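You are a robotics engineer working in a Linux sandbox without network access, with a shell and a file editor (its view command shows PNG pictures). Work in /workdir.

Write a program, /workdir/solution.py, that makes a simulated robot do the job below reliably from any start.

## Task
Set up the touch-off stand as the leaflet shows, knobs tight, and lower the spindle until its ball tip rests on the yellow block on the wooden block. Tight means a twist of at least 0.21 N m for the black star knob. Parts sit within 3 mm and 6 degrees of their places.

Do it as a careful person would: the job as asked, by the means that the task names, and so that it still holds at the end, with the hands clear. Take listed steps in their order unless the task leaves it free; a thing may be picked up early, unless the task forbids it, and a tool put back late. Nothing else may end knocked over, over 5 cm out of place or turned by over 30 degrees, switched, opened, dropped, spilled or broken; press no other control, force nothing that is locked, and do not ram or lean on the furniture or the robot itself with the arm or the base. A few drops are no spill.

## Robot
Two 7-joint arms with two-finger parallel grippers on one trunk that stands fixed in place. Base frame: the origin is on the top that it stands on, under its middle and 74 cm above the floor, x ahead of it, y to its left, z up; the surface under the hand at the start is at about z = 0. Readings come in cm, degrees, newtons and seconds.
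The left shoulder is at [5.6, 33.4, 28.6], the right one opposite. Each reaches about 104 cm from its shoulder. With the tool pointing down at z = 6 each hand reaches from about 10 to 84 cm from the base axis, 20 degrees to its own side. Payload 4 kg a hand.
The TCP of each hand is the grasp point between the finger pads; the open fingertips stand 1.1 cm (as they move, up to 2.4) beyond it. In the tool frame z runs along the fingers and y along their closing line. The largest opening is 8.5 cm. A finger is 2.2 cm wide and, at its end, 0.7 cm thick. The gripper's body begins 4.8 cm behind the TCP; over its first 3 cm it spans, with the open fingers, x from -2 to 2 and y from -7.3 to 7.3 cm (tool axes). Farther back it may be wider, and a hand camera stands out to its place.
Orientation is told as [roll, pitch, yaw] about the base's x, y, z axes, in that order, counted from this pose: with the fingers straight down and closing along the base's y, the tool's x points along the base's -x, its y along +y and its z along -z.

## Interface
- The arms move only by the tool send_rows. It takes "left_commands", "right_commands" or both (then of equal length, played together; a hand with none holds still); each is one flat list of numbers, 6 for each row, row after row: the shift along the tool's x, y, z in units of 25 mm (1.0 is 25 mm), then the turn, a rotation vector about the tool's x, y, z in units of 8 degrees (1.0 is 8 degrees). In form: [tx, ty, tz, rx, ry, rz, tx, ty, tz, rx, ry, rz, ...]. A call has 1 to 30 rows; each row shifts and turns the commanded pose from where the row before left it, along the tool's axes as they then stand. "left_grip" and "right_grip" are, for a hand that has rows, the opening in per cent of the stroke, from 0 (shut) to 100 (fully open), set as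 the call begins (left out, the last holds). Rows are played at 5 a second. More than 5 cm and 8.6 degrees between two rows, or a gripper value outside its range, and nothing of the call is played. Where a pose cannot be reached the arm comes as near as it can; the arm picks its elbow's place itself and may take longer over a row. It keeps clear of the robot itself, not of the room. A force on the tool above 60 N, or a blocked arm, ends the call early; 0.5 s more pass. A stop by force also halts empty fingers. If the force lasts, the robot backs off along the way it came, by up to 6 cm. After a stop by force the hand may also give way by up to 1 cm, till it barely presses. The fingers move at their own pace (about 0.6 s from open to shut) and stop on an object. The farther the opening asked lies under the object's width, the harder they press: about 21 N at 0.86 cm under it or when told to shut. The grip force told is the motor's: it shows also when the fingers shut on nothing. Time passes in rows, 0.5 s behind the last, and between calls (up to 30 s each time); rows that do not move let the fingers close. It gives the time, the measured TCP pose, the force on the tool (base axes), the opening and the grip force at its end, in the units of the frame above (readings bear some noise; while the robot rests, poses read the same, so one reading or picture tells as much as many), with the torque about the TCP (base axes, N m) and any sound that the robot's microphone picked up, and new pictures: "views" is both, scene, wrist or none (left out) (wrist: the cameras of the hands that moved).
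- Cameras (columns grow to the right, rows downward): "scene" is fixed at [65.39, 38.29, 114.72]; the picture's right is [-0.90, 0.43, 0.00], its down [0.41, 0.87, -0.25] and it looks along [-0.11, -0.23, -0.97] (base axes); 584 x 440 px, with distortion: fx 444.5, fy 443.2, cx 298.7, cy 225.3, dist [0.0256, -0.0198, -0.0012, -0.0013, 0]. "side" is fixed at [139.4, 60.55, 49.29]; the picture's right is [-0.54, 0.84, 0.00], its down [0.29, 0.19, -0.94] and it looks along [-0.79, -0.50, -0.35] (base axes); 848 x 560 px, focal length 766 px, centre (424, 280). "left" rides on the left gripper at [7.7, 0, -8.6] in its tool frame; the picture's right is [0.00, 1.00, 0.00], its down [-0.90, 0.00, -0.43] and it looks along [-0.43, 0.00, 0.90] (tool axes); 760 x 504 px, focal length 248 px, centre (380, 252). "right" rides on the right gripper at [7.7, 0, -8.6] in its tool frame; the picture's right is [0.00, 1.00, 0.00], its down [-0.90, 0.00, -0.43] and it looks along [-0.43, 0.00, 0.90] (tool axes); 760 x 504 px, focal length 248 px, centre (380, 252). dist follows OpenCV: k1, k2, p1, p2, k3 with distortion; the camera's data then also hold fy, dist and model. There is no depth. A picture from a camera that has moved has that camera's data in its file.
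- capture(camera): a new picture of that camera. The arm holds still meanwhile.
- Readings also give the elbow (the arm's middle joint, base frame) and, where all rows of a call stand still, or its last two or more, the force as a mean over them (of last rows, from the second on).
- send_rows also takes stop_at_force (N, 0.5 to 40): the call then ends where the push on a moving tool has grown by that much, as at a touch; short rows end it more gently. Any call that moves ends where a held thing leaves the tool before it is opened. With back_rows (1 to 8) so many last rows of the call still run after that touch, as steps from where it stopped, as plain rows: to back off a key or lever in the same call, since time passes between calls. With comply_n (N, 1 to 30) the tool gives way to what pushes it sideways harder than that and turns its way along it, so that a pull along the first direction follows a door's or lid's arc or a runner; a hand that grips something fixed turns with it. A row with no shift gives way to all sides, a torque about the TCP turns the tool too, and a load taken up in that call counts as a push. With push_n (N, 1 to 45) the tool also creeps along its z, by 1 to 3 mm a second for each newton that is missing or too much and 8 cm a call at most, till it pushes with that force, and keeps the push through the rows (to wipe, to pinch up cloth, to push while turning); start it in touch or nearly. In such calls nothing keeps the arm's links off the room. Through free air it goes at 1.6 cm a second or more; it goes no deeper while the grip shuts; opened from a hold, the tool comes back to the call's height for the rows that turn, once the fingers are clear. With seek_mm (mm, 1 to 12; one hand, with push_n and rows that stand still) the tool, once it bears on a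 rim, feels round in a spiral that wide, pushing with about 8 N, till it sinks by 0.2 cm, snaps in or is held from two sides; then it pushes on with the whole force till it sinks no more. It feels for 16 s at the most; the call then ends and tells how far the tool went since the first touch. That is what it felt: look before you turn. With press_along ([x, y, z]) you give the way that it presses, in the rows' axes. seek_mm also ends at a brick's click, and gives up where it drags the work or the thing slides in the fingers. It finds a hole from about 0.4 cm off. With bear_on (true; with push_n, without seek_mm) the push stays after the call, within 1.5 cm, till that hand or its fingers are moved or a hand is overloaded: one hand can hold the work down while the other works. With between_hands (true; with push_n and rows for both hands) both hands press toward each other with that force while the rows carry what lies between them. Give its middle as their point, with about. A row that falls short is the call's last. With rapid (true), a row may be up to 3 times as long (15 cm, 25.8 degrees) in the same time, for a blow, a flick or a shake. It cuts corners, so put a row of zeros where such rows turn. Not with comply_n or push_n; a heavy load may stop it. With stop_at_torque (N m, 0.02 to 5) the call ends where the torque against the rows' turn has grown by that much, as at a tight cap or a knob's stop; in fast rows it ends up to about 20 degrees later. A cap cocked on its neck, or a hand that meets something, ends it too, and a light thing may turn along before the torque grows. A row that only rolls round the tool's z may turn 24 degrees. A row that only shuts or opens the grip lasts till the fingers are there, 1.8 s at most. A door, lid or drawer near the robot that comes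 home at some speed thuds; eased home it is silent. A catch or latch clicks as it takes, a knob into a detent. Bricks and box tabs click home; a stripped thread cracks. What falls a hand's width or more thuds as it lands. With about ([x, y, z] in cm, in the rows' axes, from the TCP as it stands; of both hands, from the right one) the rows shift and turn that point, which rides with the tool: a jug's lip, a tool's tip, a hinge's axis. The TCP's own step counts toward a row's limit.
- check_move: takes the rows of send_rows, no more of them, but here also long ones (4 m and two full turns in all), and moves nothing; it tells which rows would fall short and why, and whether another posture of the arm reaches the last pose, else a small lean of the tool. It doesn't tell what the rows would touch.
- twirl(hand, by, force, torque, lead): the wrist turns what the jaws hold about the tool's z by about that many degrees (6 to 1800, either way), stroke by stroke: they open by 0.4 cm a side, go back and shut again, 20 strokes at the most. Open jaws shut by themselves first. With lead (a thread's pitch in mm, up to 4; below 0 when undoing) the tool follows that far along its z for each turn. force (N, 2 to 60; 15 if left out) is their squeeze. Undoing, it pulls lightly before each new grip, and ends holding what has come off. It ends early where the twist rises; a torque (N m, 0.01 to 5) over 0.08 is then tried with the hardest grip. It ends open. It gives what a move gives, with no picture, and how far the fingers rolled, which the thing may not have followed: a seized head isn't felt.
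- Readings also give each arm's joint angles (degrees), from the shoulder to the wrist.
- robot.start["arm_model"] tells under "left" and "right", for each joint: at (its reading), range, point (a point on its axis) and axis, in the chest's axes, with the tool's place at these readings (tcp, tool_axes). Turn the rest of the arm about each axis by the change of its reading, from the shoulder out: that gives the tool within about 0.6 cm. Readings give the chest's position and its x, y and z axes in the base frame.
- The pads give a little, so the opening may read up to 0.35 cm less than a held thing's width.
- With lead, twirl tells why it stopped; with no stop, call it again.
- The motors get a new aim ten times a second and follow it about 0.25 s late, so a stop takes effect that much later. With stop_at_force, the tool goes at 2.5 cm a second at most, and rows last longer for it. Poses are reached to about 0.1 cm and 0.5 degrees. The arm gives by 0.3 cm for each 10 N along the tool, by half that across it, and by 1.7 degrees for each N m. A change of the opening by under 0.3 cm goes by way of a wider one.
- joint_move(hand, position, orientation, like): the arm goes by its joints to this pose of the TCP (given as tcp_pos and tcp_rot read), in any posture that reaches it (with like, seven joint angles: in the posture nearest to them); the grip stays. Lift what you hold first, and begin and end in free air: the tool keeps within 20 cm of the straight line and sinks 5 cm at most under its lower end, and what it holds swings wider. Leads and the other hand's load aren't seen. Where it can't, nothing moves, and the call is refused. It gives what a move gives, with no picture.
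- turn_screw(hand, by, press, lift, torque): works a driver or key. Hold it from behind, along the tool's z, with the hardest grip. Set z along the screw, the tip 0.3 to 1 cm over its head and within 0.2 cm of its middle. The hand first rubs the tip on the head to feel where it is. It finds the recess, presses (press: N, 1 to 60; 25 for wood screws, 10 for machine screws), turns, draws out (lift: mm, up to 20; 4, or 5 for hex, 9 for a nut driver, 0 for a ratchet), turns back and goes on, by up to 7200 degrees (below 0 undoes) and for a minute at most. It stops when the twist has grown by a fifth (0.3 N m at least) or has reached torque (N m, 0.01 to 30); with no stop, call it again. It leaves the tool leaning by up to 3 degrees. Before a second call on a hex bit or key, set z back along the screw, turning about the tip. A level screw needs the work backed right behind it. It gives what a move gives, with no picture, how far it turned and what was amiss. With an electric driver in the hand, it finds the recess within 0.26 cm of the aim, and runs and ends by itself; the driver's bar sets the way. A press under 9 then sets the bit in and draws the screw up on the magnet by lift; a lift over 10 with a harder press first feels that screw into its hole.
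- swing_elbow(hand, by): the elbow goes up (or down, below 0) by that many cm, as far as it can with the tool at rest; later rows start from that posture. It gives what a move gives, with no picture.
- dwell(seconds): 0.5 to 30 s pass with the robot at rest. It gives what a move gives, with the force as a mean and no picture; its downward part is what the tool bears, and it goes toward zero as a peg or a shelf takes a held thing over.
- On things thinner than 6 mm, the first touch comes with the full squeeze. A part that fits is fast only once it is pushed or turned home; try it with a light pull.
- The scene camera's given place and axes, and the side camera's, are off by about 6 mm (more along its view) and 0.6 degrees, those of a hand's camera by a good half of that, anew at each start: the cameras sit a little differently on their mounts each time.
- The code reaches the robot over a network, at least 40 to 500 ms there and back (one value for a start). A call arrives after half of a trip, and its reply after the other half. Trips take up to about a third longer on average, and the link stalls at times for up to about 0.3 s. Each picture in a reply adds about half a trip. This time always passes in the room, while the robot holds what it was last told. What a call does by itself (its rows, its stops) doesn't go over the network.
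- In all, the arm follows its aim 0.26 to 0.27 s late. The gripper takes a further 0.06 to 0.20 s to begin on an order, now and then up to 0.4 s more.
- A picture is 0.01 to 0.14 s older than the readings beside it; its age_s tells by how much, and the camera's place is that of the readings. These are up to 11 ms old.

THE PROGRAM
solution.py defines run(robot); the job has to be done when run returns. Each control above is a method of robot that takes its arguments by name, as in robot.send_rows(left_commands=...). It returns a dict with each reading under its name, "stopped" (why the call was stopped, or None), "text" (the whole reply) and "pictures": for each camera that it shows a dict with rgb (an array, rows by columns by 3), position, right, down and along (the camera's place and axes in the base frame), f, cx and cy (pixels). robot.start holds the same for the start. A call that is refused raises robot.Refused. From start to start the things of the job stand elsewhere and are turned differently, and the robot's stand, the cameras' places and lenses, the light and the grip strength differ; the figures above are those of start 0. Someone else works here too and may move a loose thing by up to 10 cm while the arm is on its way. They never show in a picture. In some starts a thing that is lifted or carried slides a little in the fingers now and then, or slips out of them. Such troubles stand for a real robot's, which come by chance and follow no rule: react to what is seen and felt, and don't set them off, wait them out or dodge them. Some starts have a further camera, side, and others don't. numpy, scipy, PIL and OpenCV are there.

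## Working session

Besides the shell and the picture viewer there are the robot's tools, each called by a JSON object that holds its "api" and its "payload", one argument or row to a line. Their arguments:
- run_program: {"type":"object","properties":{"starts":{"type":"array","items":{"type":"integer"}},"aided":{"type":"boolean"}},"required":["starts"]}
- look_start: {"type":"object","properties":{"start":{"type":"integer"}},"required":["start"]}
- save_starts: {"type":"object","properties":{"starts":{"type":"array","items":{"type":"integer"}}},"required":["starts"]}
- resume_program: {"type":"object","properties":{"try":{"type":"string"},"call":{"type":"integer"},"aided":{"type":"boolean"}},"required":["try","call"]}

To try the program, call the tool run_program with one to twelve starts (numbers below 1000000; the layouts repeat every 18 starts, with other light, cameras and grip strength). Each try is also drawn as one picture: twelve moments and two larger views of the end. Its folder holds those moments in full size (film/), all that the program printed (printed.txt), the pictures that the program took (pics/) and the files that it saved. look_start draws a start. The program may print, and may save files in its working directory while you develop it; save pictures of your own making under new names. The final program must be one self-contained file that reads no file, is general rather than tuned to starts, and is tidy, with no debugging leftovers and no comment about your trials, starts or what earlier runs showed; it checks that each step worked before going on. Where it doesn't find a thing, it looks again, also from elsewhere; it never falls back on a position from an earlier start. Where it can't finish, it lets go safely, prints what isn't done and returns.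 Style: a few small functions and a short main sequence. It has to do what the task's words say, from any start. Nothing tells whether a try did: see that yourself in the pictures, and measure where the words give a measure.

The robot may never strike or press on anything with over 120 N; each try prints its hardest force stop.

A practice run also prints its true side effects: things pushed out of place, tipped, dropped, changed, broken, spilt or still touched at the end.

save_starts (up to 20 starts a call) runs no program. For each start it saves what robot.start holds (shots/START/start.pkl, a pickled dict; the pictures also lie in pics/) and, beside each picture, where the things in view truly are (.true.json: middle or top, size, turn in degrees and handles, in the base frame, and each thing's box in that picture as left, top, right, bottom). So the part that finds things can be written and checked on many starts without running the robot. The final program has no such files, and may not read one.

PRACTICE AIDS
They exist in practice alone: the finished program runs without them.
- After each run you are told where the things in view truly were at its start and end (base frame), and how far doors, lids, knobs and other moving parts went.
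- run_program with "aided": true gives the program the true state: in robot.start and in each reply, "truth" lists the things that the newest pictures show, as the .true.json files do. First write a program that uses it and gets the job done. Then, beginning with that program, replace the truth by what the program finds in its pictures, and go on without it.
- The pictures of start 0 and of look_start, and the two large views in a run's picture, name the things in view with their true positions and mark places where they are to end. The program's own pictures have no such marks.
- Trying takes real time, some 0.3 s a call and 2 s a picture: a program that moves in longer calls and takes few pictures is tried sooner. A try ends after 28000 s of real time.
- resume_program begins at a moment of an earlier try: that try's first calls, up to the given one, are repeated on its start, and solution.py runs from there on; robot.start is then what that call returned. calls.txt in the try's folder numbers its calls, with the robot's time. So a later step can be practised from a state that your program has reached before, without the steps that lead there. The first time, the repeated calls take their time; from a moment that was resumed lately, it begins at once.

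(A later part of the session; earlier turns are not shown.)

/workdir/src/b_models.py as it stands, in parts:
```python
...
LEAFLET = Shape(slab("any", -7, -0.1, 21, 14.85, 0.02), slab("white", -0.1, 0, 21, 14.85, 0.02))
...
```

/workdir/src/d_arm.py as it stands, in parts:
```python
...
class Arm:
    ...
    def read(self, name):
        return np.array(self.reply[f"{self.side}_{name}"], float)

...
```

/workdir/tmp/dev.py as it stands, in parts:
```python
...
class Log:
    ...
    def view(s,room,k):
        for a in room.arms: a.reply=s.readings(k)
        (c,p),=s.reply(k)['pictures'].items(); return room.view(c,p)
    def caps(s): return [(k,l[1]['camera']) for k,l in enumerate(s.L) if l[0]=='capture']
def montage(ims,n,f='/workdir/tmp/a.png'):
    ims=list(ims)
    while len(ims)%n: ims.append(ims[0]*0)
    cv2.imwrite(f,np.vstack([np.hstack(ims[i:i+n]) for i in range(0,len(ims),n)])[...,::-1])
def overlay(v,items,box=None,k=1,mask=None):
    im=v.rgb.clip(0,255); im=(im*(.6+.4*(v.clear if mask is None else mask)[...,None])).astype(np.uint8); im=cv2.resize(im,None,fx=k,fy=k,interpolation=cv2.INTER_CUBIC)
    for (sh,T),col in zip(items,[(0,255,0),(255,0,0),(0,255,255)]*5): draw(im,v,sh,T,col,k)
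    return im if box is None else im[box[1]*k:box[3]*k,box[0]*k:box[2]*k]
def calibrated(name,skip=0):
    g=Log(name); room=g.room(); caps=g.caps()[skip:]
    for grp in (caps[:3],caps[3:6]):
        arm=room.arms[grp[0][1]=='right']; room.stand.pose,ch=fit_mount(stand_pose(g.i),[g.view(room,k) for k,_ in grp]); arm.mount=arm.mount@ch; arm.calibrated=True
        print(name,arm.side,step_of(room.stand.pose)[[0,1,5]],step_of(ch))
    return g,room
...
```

{"api": "run_program", "payload": {
  "starts": [9,10],
  "aided": true
}}

```text
start 9: the program ran to its end; ended at 873 s after 219 calls; force stops 0; side effects: none; picture: runs/009_start9/film.png
truly, at the start (base frame, cm): small wooden block middle [35.5, 52.1, 2.1], turned -149.0 degrees; yellow setting block middle [16.3, 43.1, 1.2], turned -134.0 degrees; blue bridge middle [27.4, 28.1, 0.8], turned -164.0 degrees; brass guide bushing middle [9.7, -4.2, 1.6], turned -166.0 degrees; bench spindle middle [38.2, 1.6, 1.8], turned -141.0 degrees; black star knob middle [28.6, -15.9, 1.2], turned -147.0 degrees; black star knob middle [34.2, -22.9, 1.2], turned -142.0 degrees; touch-off leaflet middle [55.7, 7.8, 13.3], turned -82.0 degrees
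truly, at the end (base frame, cm): small wooden block middle [25.5, 4.9, 3.5], turned 90.0 degrees; yellow setting block middle [25.5, 5.0, 6.2], turned -89.0 degrees; blue bridge middle [25.5, 5.0, 12.6], turned -90.0 degrees; brass guide bushing middle [25.5, 5.0, 12.8], turned 134.0 degrees; bench spindle middle [25.5, 5.0, 13.8], turned -134.0 degrees; black star knob middle [25.5, 13.8, 14.6], turned 49.0 degrees; black star knob middle [25.5, -3.8, 14.6], turned -98.0 degrees
me
  [159 t733/1256] gauge 0.75 0.75 0.74 0.71 slid [-0.    0.   -0.02] ry 1.0 err [-0.04  0.23 -0.23] true tilt 2
      stop 163 send_rows stopped in row 7 (left hand): the force on the tool changed by as much [25.8, 4.42, 16.97] [-1.5, 0.1, 0.2] [0.0, -0.02, -0.03] []
  [163 t741/1265] lowered 1.31 off [-0.06  0.04  1.31 -0.    0.01  0.02] tool tilt 12
the bushing did not come home
  [167 t750/1278] gauge 0.78 0.77 0.79 0.81 slid [-0.  0. -0.] ry -0.3 err [-0.17  0.13 -0.18] true tilt 1
      stop 171 send_rows stopped in row 8 (left hand): the force on the tool changed by as much [55.36, 43.78, 3.57] [0.6, 0.0, 0.5] [-0.02, 0.0, 0.0] []
  [171 t759/1287] lowered -0.19 off [-0.05  0.02 -0.19  0.2  -0.18  0.14] tool tilt 12
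  [173 t764/1291] lay_down done
  [176 t769/1299] recognise bushing merit 0.87 shown 1.00 moved [ 0.17 -0.12  0.19] tilt 0
  [176 t769/1300] study bushing True err [ 0.   -0.06 -0.05] true tilt 0 leaflet [51.51  8.04] -0.995
  [183 t784/1315] picked bushing left tilt 0 width 4.99 off [ 0.07  0.    0.08  0.   -0.    0.  ]
  [186 t789/1326] gauge 0.66 0.70 0.70 0.70 slid [0.   0.   0.08] ry -1.9 err [-0.02  0.04 -0.05] true tilt 0
      stop 190 send_rows stopped in row 12 (left hand): the force on the tool changed by as muc [25.49, 4.94, 15.54] [0.2, -0.9, 0.3] [0.02, -0.01, -0.04] []
  [190 t799/1337] lowered 0.08 off [-0.04  0.01  0.08 -0.    0.03  0.02] tool tilt 2
  [193 t804/1343] seated? bushing True 0.68 [-0.01 -0.06  0.06  0.27  0.82 -0.  ] err [ 0.1  -0.01 -0.05] true tilt 0
  [197 t823/1367] recognise spindle merit 0.81 shown 1.00 moved [-0.03  0.15  0.  ] tilt 90
  [197 t823/1367] study spindle True err [-0.09 -0.    0.02] true tilt 90 leaflet [51.51  8.04] -0.995
  [204 t837/1384] picked spindle right tilt 15 width 3.58 off [-0.05  0.    0.03  0.   -0.    0.  ]
  [207 t845/1397] gauge 0.38 0.31 0.40 0.23 slid [-0.04  0.   -0.01] ry 0.6 err [0.06 0.02 0.07] true tilt 0
      stop 211 send_rows stopped in row 29 (right hand): the force on the tool changed by as mu [26.25, 4.24, 17.0] [-0.1, 0.3, -4.1] [-0.03, -0.02, 0.0] []
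  [211 t857/1413] lowered 0.12 off [-0.    0.    0.12 -0.05  0.04  0.22] tool tilt 76
  [214 t863/1422] seated? spindle False 0.41 [-0.02 -0.01  0.05 -0.38  0.84  0.  ] err [-0.   -0.01 -0.01] true tilt 1
  [218 t869/1430] seated? spindle True 0.58 [-0.   -0.04  0.01 -0.7   0.25 -0.  ] err [-0.   -0.01 -0.01] true tilt 1
The stand is set up and the spindle rests on the block.
  [219 t873/1433] end 04:52:48

start 10: the program ran to its end; ended at 837 s after 184 calls; force stops 0; side effects: none; picture: runs/009_start10/film.png
truly, at the start (base frame, cm): small wooden block middle [66.4, 24.3, 2.1], turned 29.0 degrees; yellow setting block middle [80.6, 23.5, 1.2], turned -111.0 degrees; blue bridge middle [91.9, 6.7, 0.8], turned 68.0 degrees; brass guide bushing middle [18.1, 11.7, 1.6], turned -120.0 degrees; bench spindle middle [38.2, 22.5, 1.8], turned -149.0 degrees; black star knob middle [26.6, 1.9, 1.2], turned -68.0 degrees; black star knob middle [9.8, 7.8, 1.2], turned 106.0 degrees; touch-off leaflet middle [43.9, -20.6, 13.3], turned 169.0 degrees
truly, at the end (base frame, cm): small wooden block middle [50.0, 9.5, 3.5], turned 0.0 degrees; yellow setting block middle [49.9, 9.6, 6.2], turned -180.0 degrees; blue bridge middle [50.0, 9.5, 12.6], turned 0.0 degrees; brass guide bushing middle [50.0, 9.5, 12.8], turned -165.0 degrees; bench spindle middle [50.0, 9.5, 13.8], turned -120.0 degrees; black star knob middle [58.8, 9.5, 14.6], turned 19.0 degrees; black star knob middle [41.2, 9.5, 14.6], turned 42.0 degrees
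001] picked second knob right tilt 0 width 3.11 off [-0.1   0.   -0.08  0.   -0.2   0.  ]
  [129 t522/1010] gauge 0.47 0.38 0.46 0.38 slid [-0.  0. -0.] ry -0.2 err [ 0.06 -0.03 -0.1 ] true tilt 0
      stop 133 send_rows stopped in row 8 (right hand): the force on the tool changed by as muc [41.1, 9.55, 17.2] [-0.2, -0.4, 0.9] [0.01, 0.01, -0.03] []
  [133 t532/1024] lowered -0.04 off [-0.    0.04 -0.04  0.    0.    0.  ] tool tilt 0
      twirl 134 830.0 6 None [41.21, 9.5, 17.03] [68.1, 41.5, 32.7, 76.8, -22.5, 67.8, -174.9] []
      twirl 135 720.0 5 None [41.16, 9.46, 16.87] [68.1, 42.0, 33.6, 76.5, -23.7, 68.6, -173.8] []
      twirl 136 578.0 6 the twist at the wrist rose to the torque asked for [41.19, 9.47, 16.7] [43.8, 40.1, -11.5, 75.6, 8.0, 64.9, -14.1] []
  [141 t733/1264] recognise bushing merit 0.87 shown 1.00 moved [0.01 0.05 0.  ] tilt 0
  [141 t733/1265] study bushing True err [-0.04 -0.01 -0.05] true tilt 0 leaflet [ 44.69 -17.86] 0.254
  [148 t749/1279] picked bushing right tilt 0 width 4.95 off [ 0.2   0.   -0.03  0.    0.    0.  ]
  [151 t753/1287] gauge 0.73 0.72 0.74 0.76 slid [0.   0.   0.02] ry -1.2 err [ 0.02 -0.02 -0.  ] true tilt 0
      stop 155 send_rows stopped in row 13 (right hand): the force on the tool changed by as mu [50.14, 9.55, 15.53] [-0.5, 1.5, 0.4] [0.04, 0.01, 0.04] []
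  [155 t763/1300] lowered 0.02 off [ 0.02 -0.08  0.02 -0.2  -0.15 -0.05] tool tilt 1
  [158 t768/1307] seated? bushing True 0.71 [-0.02 -0.03  0.06 -0.15 -0.02  0.  ] err [-0.   -0.02 -0.05] true tilt 0
  [161 t780/1324] recognise spindle merit 0.77 shown 1.00 moved [ 0.   -0.02  0.  ] tilt 90
  [161 t780/1324] study spindle True err [0.03 0.02 0.02] true tilt 90 leaflet [ 44.69 -17.86] 0.254
  [168 t796/1339] picked spindle right tilt 15 width 3.54 off [-0.02  0.    0.15  0.   -0.    0.  ]
  [171 t803/1352] gauge 0.33 0.34 0.28 0.31 slid [0. 0. 0.] ry 0.0 err [ 0.   -0.04 -0.05] true tilt 0
      stop 175 send_rows stopped in row 29 (right hand): the force on the tool changed by as mu [50.53, 8.73, 16.88] [-0.6, 0.0, -3.0] [-0.08, 0.0, 0.0] []
  [175 t815/1369] lowered 0.02 off [ 0.06 -0.08  0.02  0.1  -0.3  -0.47] tool tilt 75
  [178 t821/1377] seated? spindle False 0.42 [-0.04 -0.04 -0.04 -0.56  0.39  0.  ] err [-0.   -0.02 -0.01] true tilt 1
  [182 t830/1389] seated? spindle True 0.58 [ 0.12  0.11 -0.11  0.47 -0.98 -0.  ] err [-0.   -0.02 -0.01] true tilt 1
The stand is set up and the spindle rests on the block.
  [184 t836/1395] end 04:52:06
```

```bash
ls /workdir/runs
```

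```text
002_start0
003_start3
004_start3
006_start3
007_start3
008_start0
008_start3
009_start10
009_start9
```

```bash
cd /workdir; cut -c1-210 runs/009_start9/printed.txt | sed 's/send_rows stopped in row/row/; s/the force on the tool changed by[a-z ]*//' | head -90
```

```text
  [0 t0/0] begin 04:28:55 ['scene', 'right', 'left', 'side']
  [10 t29/53] calibrated right [25.52, 4.971, 0.0, -0.0, -0.0, -90.345] [  7.31   0.23  -8.71 -19.54 -20.18  88.18]
  [20 t52/98] calibrated left [25.496, 4.987, 0.0, 0.0, 0.0, -89.517] [  8.04   0.08  -9.3  -20.26 -20.48  87.74]
  [20 t52/167] stock [[-8.0, -67.0, 0.0], [77.0, 74.0, 0.0]] [('wooden block', [35.5, 51.8, 2.0]), ('yellow block', [16.5, 43.3, 1.2]), ('bridge', [27.5, 28.1, 0.8]), ('first knob', [28.3, -15.8, 1.1]), ('secon
  [23 t87/215] recognise wooden block merit 0.82 shown 1.00 moved [-0.1   0.29  0.  ] tilt 0
  [23 t87/215] study wooden block True err [-0.05  0.02 -0.05] true tilt 0 leaflet [51.51  8.04] -0.995
  [30 t102/239] picked wooden block left tilt 8 width 5.39 off [-0.02 -0.   -0.08  0.   -0.1   0.  ]
  [32 t106/252] gauge 0.74 0.74 0.74 0.73 slid [-0.    0.    0.03] ry -0.0 err [-0.07  0.01 -0.04] true tilt 0
      stop 36 row 10 (left hand): [25.52, 4.74, 5.53] [0.4, 0.3, 0.5] [0.0, 0.05, -0.06] []
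  [36 t118/278] lowered -0.05 off [-0.06 -0.01 -0.05  0.2   0.05  0.04] tool tilt 7
  [39 t127/296] seated? wooden block True 0.73 [ 0.13 -0.   -0.08 -0.55 -1.32  0.17] err [-0.    0.09 -0.05] true tilt 0
  [44 t137/316] recognise yellow block merit 0.90 shown 1.00 moved [-0.31 -0.16  0.  ] tilt 0
  [44 t137/317] study yellow block True err [-0.09  0.02 -0.  ] true tilt 0 leaflet [51.51  8.04] -0.995
  [51 t153/345] picked yellow block right tilt 23 width 5.93 off [-0.03  0.   -0.05 -0.   -0.   -0.  ]
  [54 t158/360] gauge 0.70 0.61 0.72 0.67 slid [-0.03  0.   -0.07] ry -0.4 err [-0.01  0.05  0.04] true tilt 0
      stop 58 row 6 (right hand): [25.43, 4.96, 7.97] [0.3, -0.4, -0.2] [-0.02, 0.01, -0.02] []
  [58 t168/384] lowered 0.11 off [-0.02  0.04  0.11  0.16 -0.19 -0.06] tool tilt 22
  [61 t175/398] seated? yellow block True 0.75 [ 0.04 -0.06  0.07 -1.61  0.19  0.11] err [-0.   -0.01 -0.  ] true tilt 0
  [64 t180/407] recognise bridge merit 0.95 shown 1.00 moved [-0.19 -0.05  0.  ] tilt 0
  [64 t180/408] study bridge True err [-0.04 -0.05  0.  ] true tilt 0 leaflet [51.51  8.04] -0.995
  [71 t194/439] picked bridge right tilt 0 width 5.41 off [-0.  0.  0.  0.  0.  0.]
  [74 t200/457] gauge 0.87 0.87 0.87 0.85 slid [ 0.   -0.   -0.08] ry -0.6 err [ 0.   -0.02  0.02] true tilt 0
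      stop 78 row 15 (right hand): [25.52, 5.0, 14.31] [0.6, 0.3, -2.8] [-0.13, 0.06, -0.24] []
  [78 t210/477] lowered 0.10 off [ 0.02 -0.03  0.1  -0.2   0.3  -0.38] tool tilt 0
  [81 t215/489] seated? bridge True 0.85 [ 0.01 -0.01  0.01 -0.04 -0.26 -0.65] err [-0.   -0.01  0.  ] true tilt 0
  [85 t224/513] recognise first knob merit 0.67 shown 1.00 moved [ 0.21 -0.03  0.  ] tilt 0
  [85 t224/513] study first knob True err [-0.04  0.08 -0.05] true tilt 0 leaflet [51.51  8.04] -0.995
  [92 t241/546] picked first knob left tilt 0 width 2.98 off [0.01 0.   0.01 0.   0.2  0.  ]
  [95 t245/557] gauge 0.61 0.49 0.62 0.57 slid [-0. -0.  0.] ry 2.2 err [-0.01 -0.01 -0.11] true tilt 1
      stop 99 row 7 (left hand): [25.46, 13.81, 17.16] [1.6, 0.0, -0.5] [-0.03, -0.1, 0.03] []
  [99 t254/576] lowered 0.01 off [0.02 0.01 0.01 0.   0.2  0.1 ] tool tilt 0
      twirl 100 940.0 6 None [25.51, 13.8, 16.96] [4.6, 11.4, -45.3, 127.1, 11.4, 45.3, 147.4] []
      twirl 101 810.0 6 None [25.52, 13.74, 16.67] [-10.8, 60.7, -107.6, 126.9, 56.3, 84.6, 175.4] []
      twirl 102 552.0 6 the twist at the wrist rose to the torque asked for [25.52, 13.81, 16.52] [-13.8, 21.9, -71.3, 127.2, 26.6, 48.4, 56.8] []
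  [107 t457/879] recognise second knob merit 0.76 shown 1.00 moved [-0.14 -0.09  0.  ] tilt 0
  [107 t457/879] study second knob True err [ 0.01 -0.02 -0.05] true tilt 0 leaflet [51.51  8.04] -0.995
  [114 t473/904] picked second knob left tilt 0 width 2.92 off [ 0.12  0.   -0.04 -0.   -0.1   0.  ]
  [116 t475/911] gauge 0.61 0.41 0.61 0.52 slid [-0.    0.   -0.03] ry -0.7 err [ 0.04 -0.   -0.06] true tilt 0
      stop 120 row 9 (left hand): [25.6, -3.93, 17.17] [-1.1, -1.7, 0.0] [0.08, -0.1, -0.01] []
  [120 t484/927] lowered 0.00 off [-0.01 -0.06  0.    0.1   0.   -0.1 ] tool tilt 0
      twirl 121 960.0 6 None [25.49, -3.83, 16.92] [18.3, 47.9, -77.1, 103.1, 50.5, 72.0, 174.8] []
      twirl 122 720.0 5 None [25.48, -3.8, 16.73] [18.3, 47.6, -76.5, 103.4, 50.1, 71.2, 175.3] []
      twirl 123 449.0 5 the twist at the wrist rose to the torque asked for [25.52, -3.76, 16.61] [30.8, 31.2, -45.7, 103.9, 27.1, 55.9, 69.5] []
  [128 t677/1182] recognise bushing merit 0.84 shown 1.00 moved [ 0.13 -0.09 -0.  ] tilt 0
  [128 t677/1182] study bushing True err [ 0.01  0.02 -0.05] true tilt 0 leaflet [51.51  8.04] -0.995
  [135 t691/1196] picked bushing left tilt 8 width 5.05 off [-0.05  0.   -0.06  0.   -0.    0.  ]
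  [138 t695/1203] gauge 0.67 0.68 0.75 0.66 slid [-0.12  0.    0.13] ry -0.3 err [-0.04  0.11 -0.16] true tilt 1
      stop 142 row 8 (left hand): [25.6, 4.75, 16.93] [-0.6, -0.4, -0.7] [0.04, -0.01, 0.01] []
  [142 t703/1214] lowered 1.31 off [-0.05 -0.02  1.31  0.2  -0.11  0.24] tool tilt 7
the bushing did not come home
  [145 t708/1221] gauge 0.74 0.73 0.75 0.72 slid [0.01 0.   0.07] ry 2.1 err [-0.04  0.15 -0.22] true tilt 4
      stop 149 row 8 (left hand): [25.62, 4.81, 16.94] [-0.3, -0.4, -2.0] [-0.01, 0.0, -0.01] []
  [149 t716/1231] lowered 1.26 off [ 0.08 -0.08  1.26 -0.1  -0.1   0.  ] tool tilt 9
the bushing did not come home
  [152 t720/1238] gauge 0.76 0.75 0.78 0.66 slid [0.   0.   0.01] ry 1.5 err [-0.02  0.12 -0.22] true tilt 3
      stop 156 row 8 (left hand): [25.86, 4.71, 16.94] [-0.6, -0.7, 0.0] [0.01, -0.03, 0.0] []
  [156 t728/1248] lowered 1.25 off [-0.02 -0.1   1.25 -0.1  -0.13 -0.  ] tool tilt 11
the bushing did not come home
  [159 t733/1256] gauge 0.75 0.75 0.74 0.71 slid [-0.    0.   -0.02] ry 1.0 err [-0.04  0.23 -0.23] true tilt 2
      stop 163 row 7 (left hand): [25.8, 4.42, 16.97] [-1.5, 0.1, 0.2] [0.0, -0.02, -0.03] []
  [163 t741/1265] lowered 1.31 off [-0.06  0.04  1.31 -0.    0.01  0.02] tool tilt 12
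the bushing did not come home
  [167 t750/1278] gauge 0.78 0.77 0.79 0.81 slid [-0.  0. -0.] ry -0.3 err [-0.17  0.13 -0.18] true tilt 1
      stop 171 row 8 (left hand): [55.36, 43.78, 3.57] [0.6, 0.0, 0.5] [-0.02, 0.0, 0.0] []
  [171 t759/1287] lowered -0.19 off [-0.05  0.02 -0.19  0.2  -0.18  0.14] tool tilt 12
  [173 t764/1291] lay_down done
  [176 t769/1299] recognise bushing merit 0.87 shown 1.00 moved [ 0.17 -0.12  0.19] tilt 0
  [176 t769/1300] study bushing True err [ 0.   -0.06 -0.05] true tilt 0 leaflet [51.51  8.04] -0.995
  [183 t784/1315] picked bushing left tilt 0 width 4.99 off [ 0.07  0.    0.08  0.   -0.    0.  ]
  [186 t789/1326] gauge 0.66 0.70 0.70 0.70 slid [0.   0.   0.08] ry -1.9 err [-0.02  0.04 -0.05] true tilt 0
      stop 190 row 12 (left hand): [25.49, 4.94, 15.54] [0.2, -0.9, 0.3] [0.02, -0.01, -0.04] []
  [190 t799/1337] lowered 0.08 off [-0.04  0.01  0.08 -0.    0.03  0.02] tool tilt 2
  [193 t804/1343] seated? bushing True 0.68 [-0.01 -0.06  0.06  0.27  0.82 -0.  ] err [ 0.1  -0.01 -0.05] true tilt 0
  [197 t823/1367] recognise spindle merit 0.81 shown 1.00 moved [-0.03  0.15  0.  ] tilt 90
  [197 t823/1367] study spindle True err [-0.09 -0.    0.02] true tilt 90 leaflet [51.51  8.04] -0.995
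  [204 t837/1384] picked spindle right tilt 15 width 3.58 off [-0.05  0.    0.03  0.   -0.    0.  ]
  [207 t845/1397] gauge 0.38 0.31 0.40 0.23 slid [-0.04  0.   -0.01] ry 0.6 err [0.06 0.02 0.07] true tilt 0
      stop 211 row 29 (right hand): [26.25, 4.24, 17.0] [-0.1, 0.3, -4.1] [-0.03, -0.02, 0.0] []
  [211 t857/1413] lowered 0.12 off [-0.    0.    0.12 -0.05  0.04  0.22] tool tilt 76
  [214 t863/1422] seated? spindle False 0.41 [-0.02 -0.01  0.05 -0.38  0.84  0.  ] err [-0.   -0.01 -0.01] true tilt 1
  [218 t869/1430] seated? spindle True 0.58 [-0.   -0.04  0.01 -0.7   0.25 -0.  ] err [-0.   -0.01 -0.01] true tilt 1
The stand is set up and the spindle rests on the block.
  [219 t873/1433] end 04:52:48
```

```bash
cd /workdir; cut -c1-210 runs/009_start10/printed.txt | sed 's/send_rows stopped in row/row/; s/the force on the tool changed by[a-z ]*//' | head -62
```

```text
  [0 t0/0] begin 04:28:52 ['scene', 'right', 'left', 'side']
  [10 t30/57] calibrated right [49.975, 9.508, 0.0, 0.0, 0.0, 179.992] [  7.66  -0.18  -8.16 -19.8  -20.53  88.4 ]
  [21 t55/105] calibrated left [49.999, 9.483, 0.0, 0.0, 0.0, 179.658] [  7.84   0.07  -8.2  -20.06 -19.98  88.63]
  [21 t55/158] stock [[-14.0, -42.0, 0.0], [120.0, 43.0, 0.0]] [('wooden block', [66.4, 24.3, 2.0]), ('yellow block', [80.6, 23.5, 1.2]), ('bridge', [91.9, 6.6, 0.8]), ('first knob', [26.6, 1.9, 1.1]), ('second
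  [24 t89/206] recognise wooden block merit 0.82 shown 1.00 moved [-0.01  0.06  0.  ] tilt 0
  [24 t89/207] study wooden block True err [-0.01  0.06 -0.05] true tilt 0 leaflet [ 44.69 -17.86] 0.254
  [31 t105/231] picked wooden block left tilt 7 width 5.39 off [ 0.    0.   -0.16  0.    0.    0.  ]
  [34 t108/243] gauge 0.81 0.78 0.85 0.83 slid [ 0.    0.   -0.03] ry 0.1 err [-0.11  0.    0.03] true tilt 0
      stop 38 row 10 (left hand): [49.76, 9.52, 5.68] [0.9, 0.4, 0.5] [0.07, -0.04, 0.02] []
  [38 t122/273] lowered 0.08 off [ 0.09 -0.01  0.08  0.3  -0.25 -0.2 ] tool tilt 7
  [41 t130/290] seated? wooden block True 0.83 [ 0.14 -0.03 -0.07  0.19 -1.26 -0.47] err [ 0.1  -0.02 -0.05] true tilt 0
  [44 t136/303] recognise yellow block merit 0.90 shown 1.00 moved [-0.03  0.08 -0.  ] tilt 0
  [44 t136/304] study yellow block True err [ 0.05  0.06 -0.  ] true tilt 0 leaflet [ 44.69 -17.86] 0.254
  [51 t153/333] picked yellow block left tilt 7 width 5.94 off [-0.12 -0.    0.11  0.   -0.1   0.  ]
  [53 t157/346] gauge 0.75 0.75 0.83 0.83 slid [ 0.11  0.   -0.09] ry -0.0 err [-0.05 -0.12  0.05] true tilt 0
      stop 57 row 7 (left hand): [49.96, 9.9, 7.64] [-0.1, 0.3, 0.7] [-0.01, 0.03, 0.0] []
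  [57 t169/371] lowered 0.12 off [-0.03  0.03  0.12  0.   -0.2   0.07] tool tilt 7
  [60 t176/387] seated? yellow block True 0.65 [ 0.04 -0.09  0.08 -0.22 -0.1   0.28] err [ 0.1  -0.12 -0.  ] true tilt 0
  [63 t181/399] recognise bridge merit 0.87 shown 1.00 moved [0.1  0.17 0.  ] tilt 0
  [63 t181/399] study bridge True err [-0.03  0.03  0.  ] true tilt 0 leaflet [ 44.69 -17.86] 0.254
  [72 t212/464] drag done
  [72 t212/464] make_reachable done
  [75 t219/479] recognise bridge merit 0.94 shown 0.96 moved [ 0.47 -0.22  0.  ] tilt 0
  [75 t219/479] study bridge True err [-0.05 -0.02  0.  ] true tilt 0 leaflet [ 44.69 -17.86] 0.254
  [82 t235/512] picked bridge left tilt 0 width 5.41 off [-0.    0.    0.07  0.   -0.2   0.  ]
  [85 t239/525] gauge 0.83 0.82 0.88 0.88 slid [-0.    0.   -0.04] ry 1.7 err [ 0.01 -0.07  0.09] true tilt 2
      stop 89 row 10 (left hand): [50.14, 9.44, 15.55] [-0.1, -0.7, -3.4] [0.0, 0.06, -0.01] []
  [89 t248/547] lowered 1.37 off [ 0.09 -0.03  1.37  0.2   0.05  0.04] tool tilt 2
  [93 t272/607] seated? bridge True 0.85 [ 0.04 -0.08  0.01 -0.15 -0.36  0.08] err [-0.   -0.02  0.  ] true tilt 0
  [97 t278/617] recognise first knob merit 0.72 shown 1.00 moved [0.03 0.02 0.  ] tilt 0
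  [97 t278/617] study first knob True err [ 0.01  0.03 -0.05] true tilt 0 leaflet [ 44.69 -17.86] 0.254
  [104 t296/643] picked first knob left tilt 0 width 2.96 off [ 0.02  0.    0.08  0.   -0.1   0.  ]
  [106 t299/652] gauge 0.70 0.63 0.70 0.64 slid [0.   0.   0.02] ry -0.5 err [ 0.01 -0.02 -0.15] true tilt 1
      stop 110 row 9 (left hand): [58.79, 9.49, 17.03] [-0.6, 0.6, 0.5] [-0.01, 0.07, 0.0] []
  [110 t308/666] lowered -0.07 off [-0.04 -0.03 -0.07 -0.1  -0.   -0.1 ] tool tilt 0
      twirl 111 1010.0 6 None [58.74, 9.53, 16.84] [2.8, 51.8, -48.2, 67.1, 37.5, 76.8, 167.6] []
      twirl 112 890.0 6 None [58.8, 9.53, 16.51] [3.3, 50.4, -45.1, 68.6, 34.9, 73.9, 159.2] []
      twirl 113 244.0 4 the twist at the wrist rose to the torque asked for [58.83, 9.45, 16.41] [21.0, 42.8, -6.2, 70.2, 5.4, 66.5, 12.6] []
  [120 t502/978] recognise second knob merit 0.74 shown 1.00 moved [ 0.1  -0.15 -0.  ] tilt 0
  [120 t502/978] study second knob True err [-0.04 -0.02 -0.05] true tilt 0 leaflet [ 44.69 -17.86] 0.254
  [127 t520/1001] picked second knob right tilt 0 width 3.11 off [-0.1   0.   -0.08  0.   -0.2   0.  ]
  [129 t522/1010] gauge 0.47 0.38 0.46 0.38 slid [-0.  0. -0.] ry -0.2 err [ 0.06 -0.03 -0.1 ] true tilt 0
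      stop 133 row 8 (right hand): [41.1, 9.55, 17.2] [-0.2, -0.4, 0.9] [0.01, 0.01, -0.03] []
  [133 t532/1024] lowered -0.04 off [-0.    0.04 -0.04  0.    0.    0.  ] tool tilt 0
      twirl 134 830.0 6 None [41.21, 9.5, 17.03] [68.1, 41.5, 32.7, 76.8, -22.5, 67.8, -174.9] []
      twirl 135 720.0 5 None [41.16, 9.46, 16.87] [68.1, 42.0, 33.6, 76.5, -23.7, 68.6, -173.8] []
      twirl 136 578.0 6 the twist at the wrist rose to the torque asked for [41.19, 9.47, 16.7] [43.8, 40.1, -11.5, 75.6, 8.0, 64.9, -14.1] []
  [141 t733/1264] recognise bushing merit 0.87 shown 1.00 moved [0.01 0.05 0.  ] tilt 0
  [141 t733/1265] study bushing True err [-0.04 -0.01 -0.05] true tilt 0 leaflet [ 44.69 -17.86] 0.254
  [148 t749/1279] picked bushing right tilt 0 width 4.95 off [ 0.2   0.   -0.03  0.    0.    0.  ]
  [151 t753/1287] gauge 0.73 0.72 0.74 0.76 slid [0.   0.   0.02] ry -1.2 err [ 0.02 -0.02 -0.  ] true tilt 0
      stop 155 row 13 (right hand): [50.14, 9.55, 15.53] [-0.5, 1.5, 0.4] [0.04, 0.01, 0.04] []
  [155 t763/1300] lowered 0.02 off [ 0.02 -0.08  0.02 -0.2  -0.15 -0.05] tool tilt 1
  [158 t768/1307] seated? bushing True 0.71 [-0.02 -0.03  0.06 -0.15 -0.02  0.  ] err [-0.   -0.02 -0.05] true tilt 0
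  [161 t780/1324] recognise spindle merit 0.77 shown 1.00 moved [ 0.   -0.02  0.  ] tilt 90
  [161 t780/1324] study spindle True err [0.03 0.02 0.02] true tilt 90 leaflet [ 44.69 -17.86] 0.254
  [168 t796/1339] picked spindle right tilt 15 width 3.54 off [-0.02  0.    0.15  0.   -0.    0.  ]
  [171 t803/1352] gauge 0.33 0.34 0.28 0.31 slid [0. 0. 0.] ry 0.0 err [ 0.   -0.04 -0.05] true tilt 0
      stop 175 row 29 (right hand): [50.53, 8.73, 16.88] [-0.6, 0.0, -3.0] [-0.08, 0.0, 0.0] []
  [175 t815/1369] lowered 0.02 off [ 0.06 -0.08  0.02  0.1  -0.3  -0.47] tool tilt 75
  [178 t821/1377] seated? spindle False 0.42 [-0.04 -0.04 -0.04 -0.56  0.39  0.  ] err [-0.   -0.02 -0.01] true tilt 1
  [182 t830/1389] seated? spindle True 0.58 [ 0.12  0.11 -0.11  0.47 -0.98 -0.  ] err [-0.   -0.02 -0.01] true tilt 1
```

View /workdir/runs/009_start9/film.png

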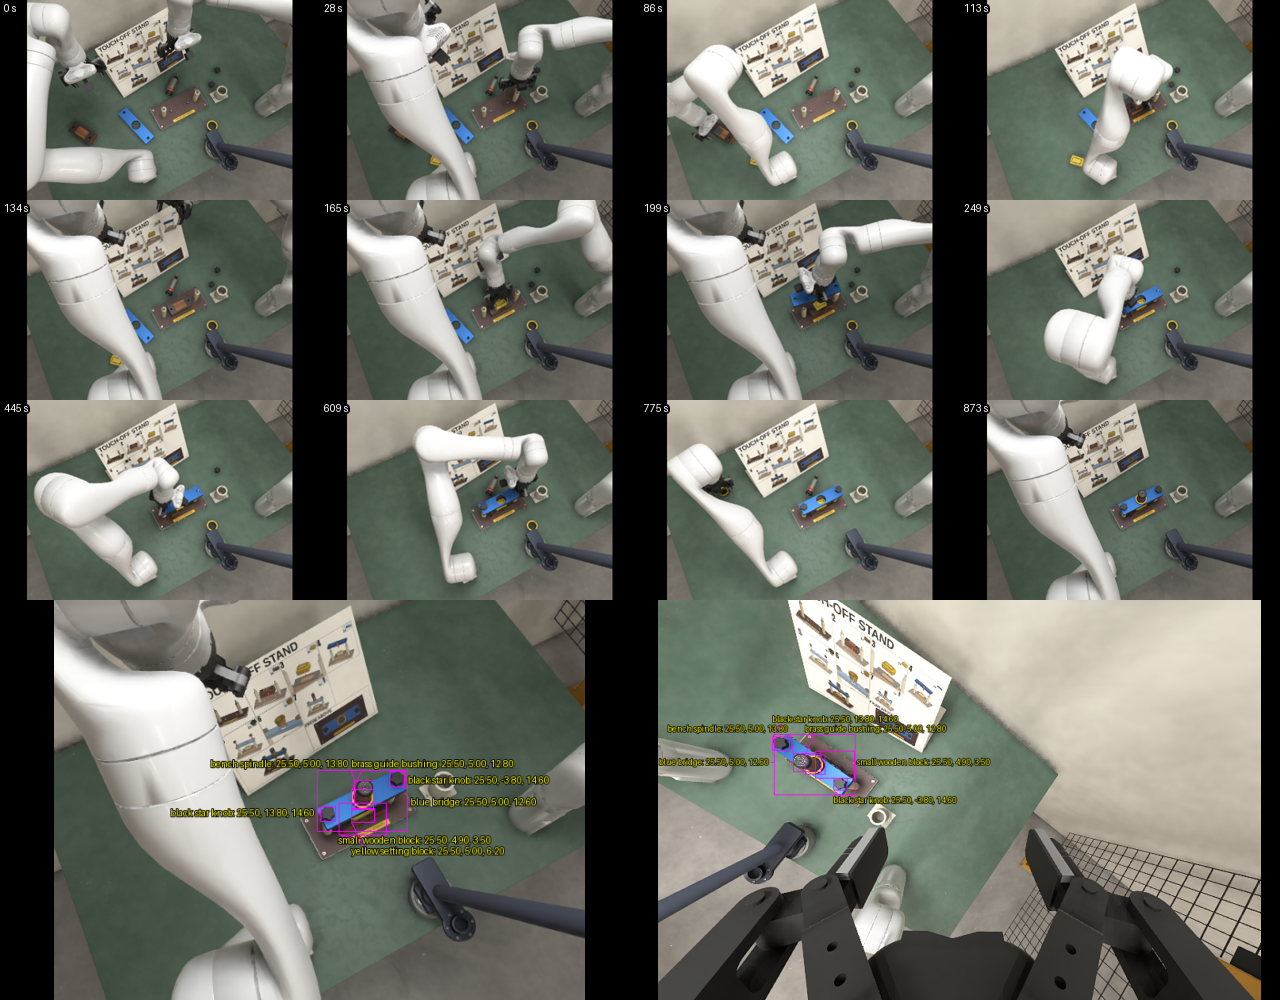

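```bash
cd /workdir; export OMP_NUM_THREADS=1 OPENBLAS_NUM_THREADS=1; cat > tmp/t35.py <<'E'
exec(open('/workdir/tmp/dev.py').read())
g,room=calibrated('009_start9'); print(g.L[102][2]['text'][:900]); print({k:v for k,v in g.L[102][2].items() if k not in('text','truth','pictures')})
ims=[]; T=room.leaflet.pose
views=[g.view(room,k) for k,_ in g.caps()[:6]]
for v in views: ims.append(overlay(v,[(LEAFLET,T)]))
montage(ims,2)
ims=[]
for k in (207,214,218,138):
    v=g.view(room,k); ims.append(overlay(v,[]))
montage(ims,2,'/workdir/tmp/b.png')
E
python3 tmp/t35.py
```

```text
009_start9 right [ 25.52   4.97 -90.32] [ 0.27  0.28  0.15  0.18 -0.34 -0.19]
009_start9 left [ 25.5    4.99 -89.51] [ 0.12 -0.03 -0.74 -0.47 -0.   -0.56]
clock: 444.9
left_tcp_pos: [25.52, 13.81, 16.52]
left_tcp_rot: [0.1, 1.1, 48.8]
left_contact_force: [-0.3, -0.2, -0.1]
left_mean force: [0.16, 0.45, -0.02]
left_moment: [-0.02, 0.04, 0.01]
left_grip_width: 4.39
left_gripper_force: 0.0
left_joint angles: [-13.8, 21.9, -71.3, 127.2, 26.6, 48.4, 56.8]
left_elbow: [20.63, 37.78, 67.89]
right_tcp_pos: [34.31, -27.0, 64.64]
right_tcp_rot: [12.5, 23.9, -139.0]
right_contact_force: [0.2, -0.2, 0.5]
right_mean force: [0.26, 0.03, -0.22]
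right_moment: [0.01, 0.01, -0.01]
right_grip_width: 7.15
right_gripper_force: 0.1
right_joint angles: [12.8, -9.9, 0.9, 54.9, 0.0, 108.3, 26.5]
right_elbow: [-0.9, -35.05, 70.21]
chest position: [0.01, 0.0, 28.58]
chest axes: [[1.0, 0.0, 0.0], [0.0, 1.0, 0.0], [0.0, 0.0, 1.0]]
fingers rolled: 552.0
strokes: 6
stopped: the twist at the wrist rose to the torque asked for
{'stopped': 'the twist at the wrist rose to the torque asked for', 'clock': 444.9, 'left_tcp_pos': [25.52, 13.81, 16.52], 'left_tcp_rot': [0.1, 1.1, 48.8], 'left_contact_force': [-0.3, -0.2, -0.1], 'left_mean force': [0.16, 0.45, -0.02], 'left_moment': [-0.02, 0.04, 0.01], 'left_grip_width': 4.39, 'left_gripper_force': 0.0, 'left_joint angles': [-13.8, 21.9, -71.3, 127.2, 26.6, 48.4, 56.8], 'left_elbow': [20.63, 37.78, 67.89], 'right_tcp_pos': [34.31, -27.0, 64.64], 'right_tcp_rot': [12.5, 23.9, -139.0], 'right_contact_force': [0.2, -0.2, 0.5], 'right_mean force': [0.26, 0.03, -0.22], 'right_moment': [0.01, 0.01, -0.01], 'right_grip_width': 7.15, 'right_gripper_force': 0.1, 'right_joint angles': [12.8, -9.9, 0.9, 54.9, 0.0, 108.3, 26.5], 'right_elbow': [-0.9, -35.05, 70.21], 'chest position': [0.01, 0.0, 28.58], 'chest axes': [[1.0, 0.0, 0.0], [0.0, 1.0, 0.0], [0.0, 0.0, 1.0]], 'fingers rolled': 552.0, 'strokes': 6}
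```

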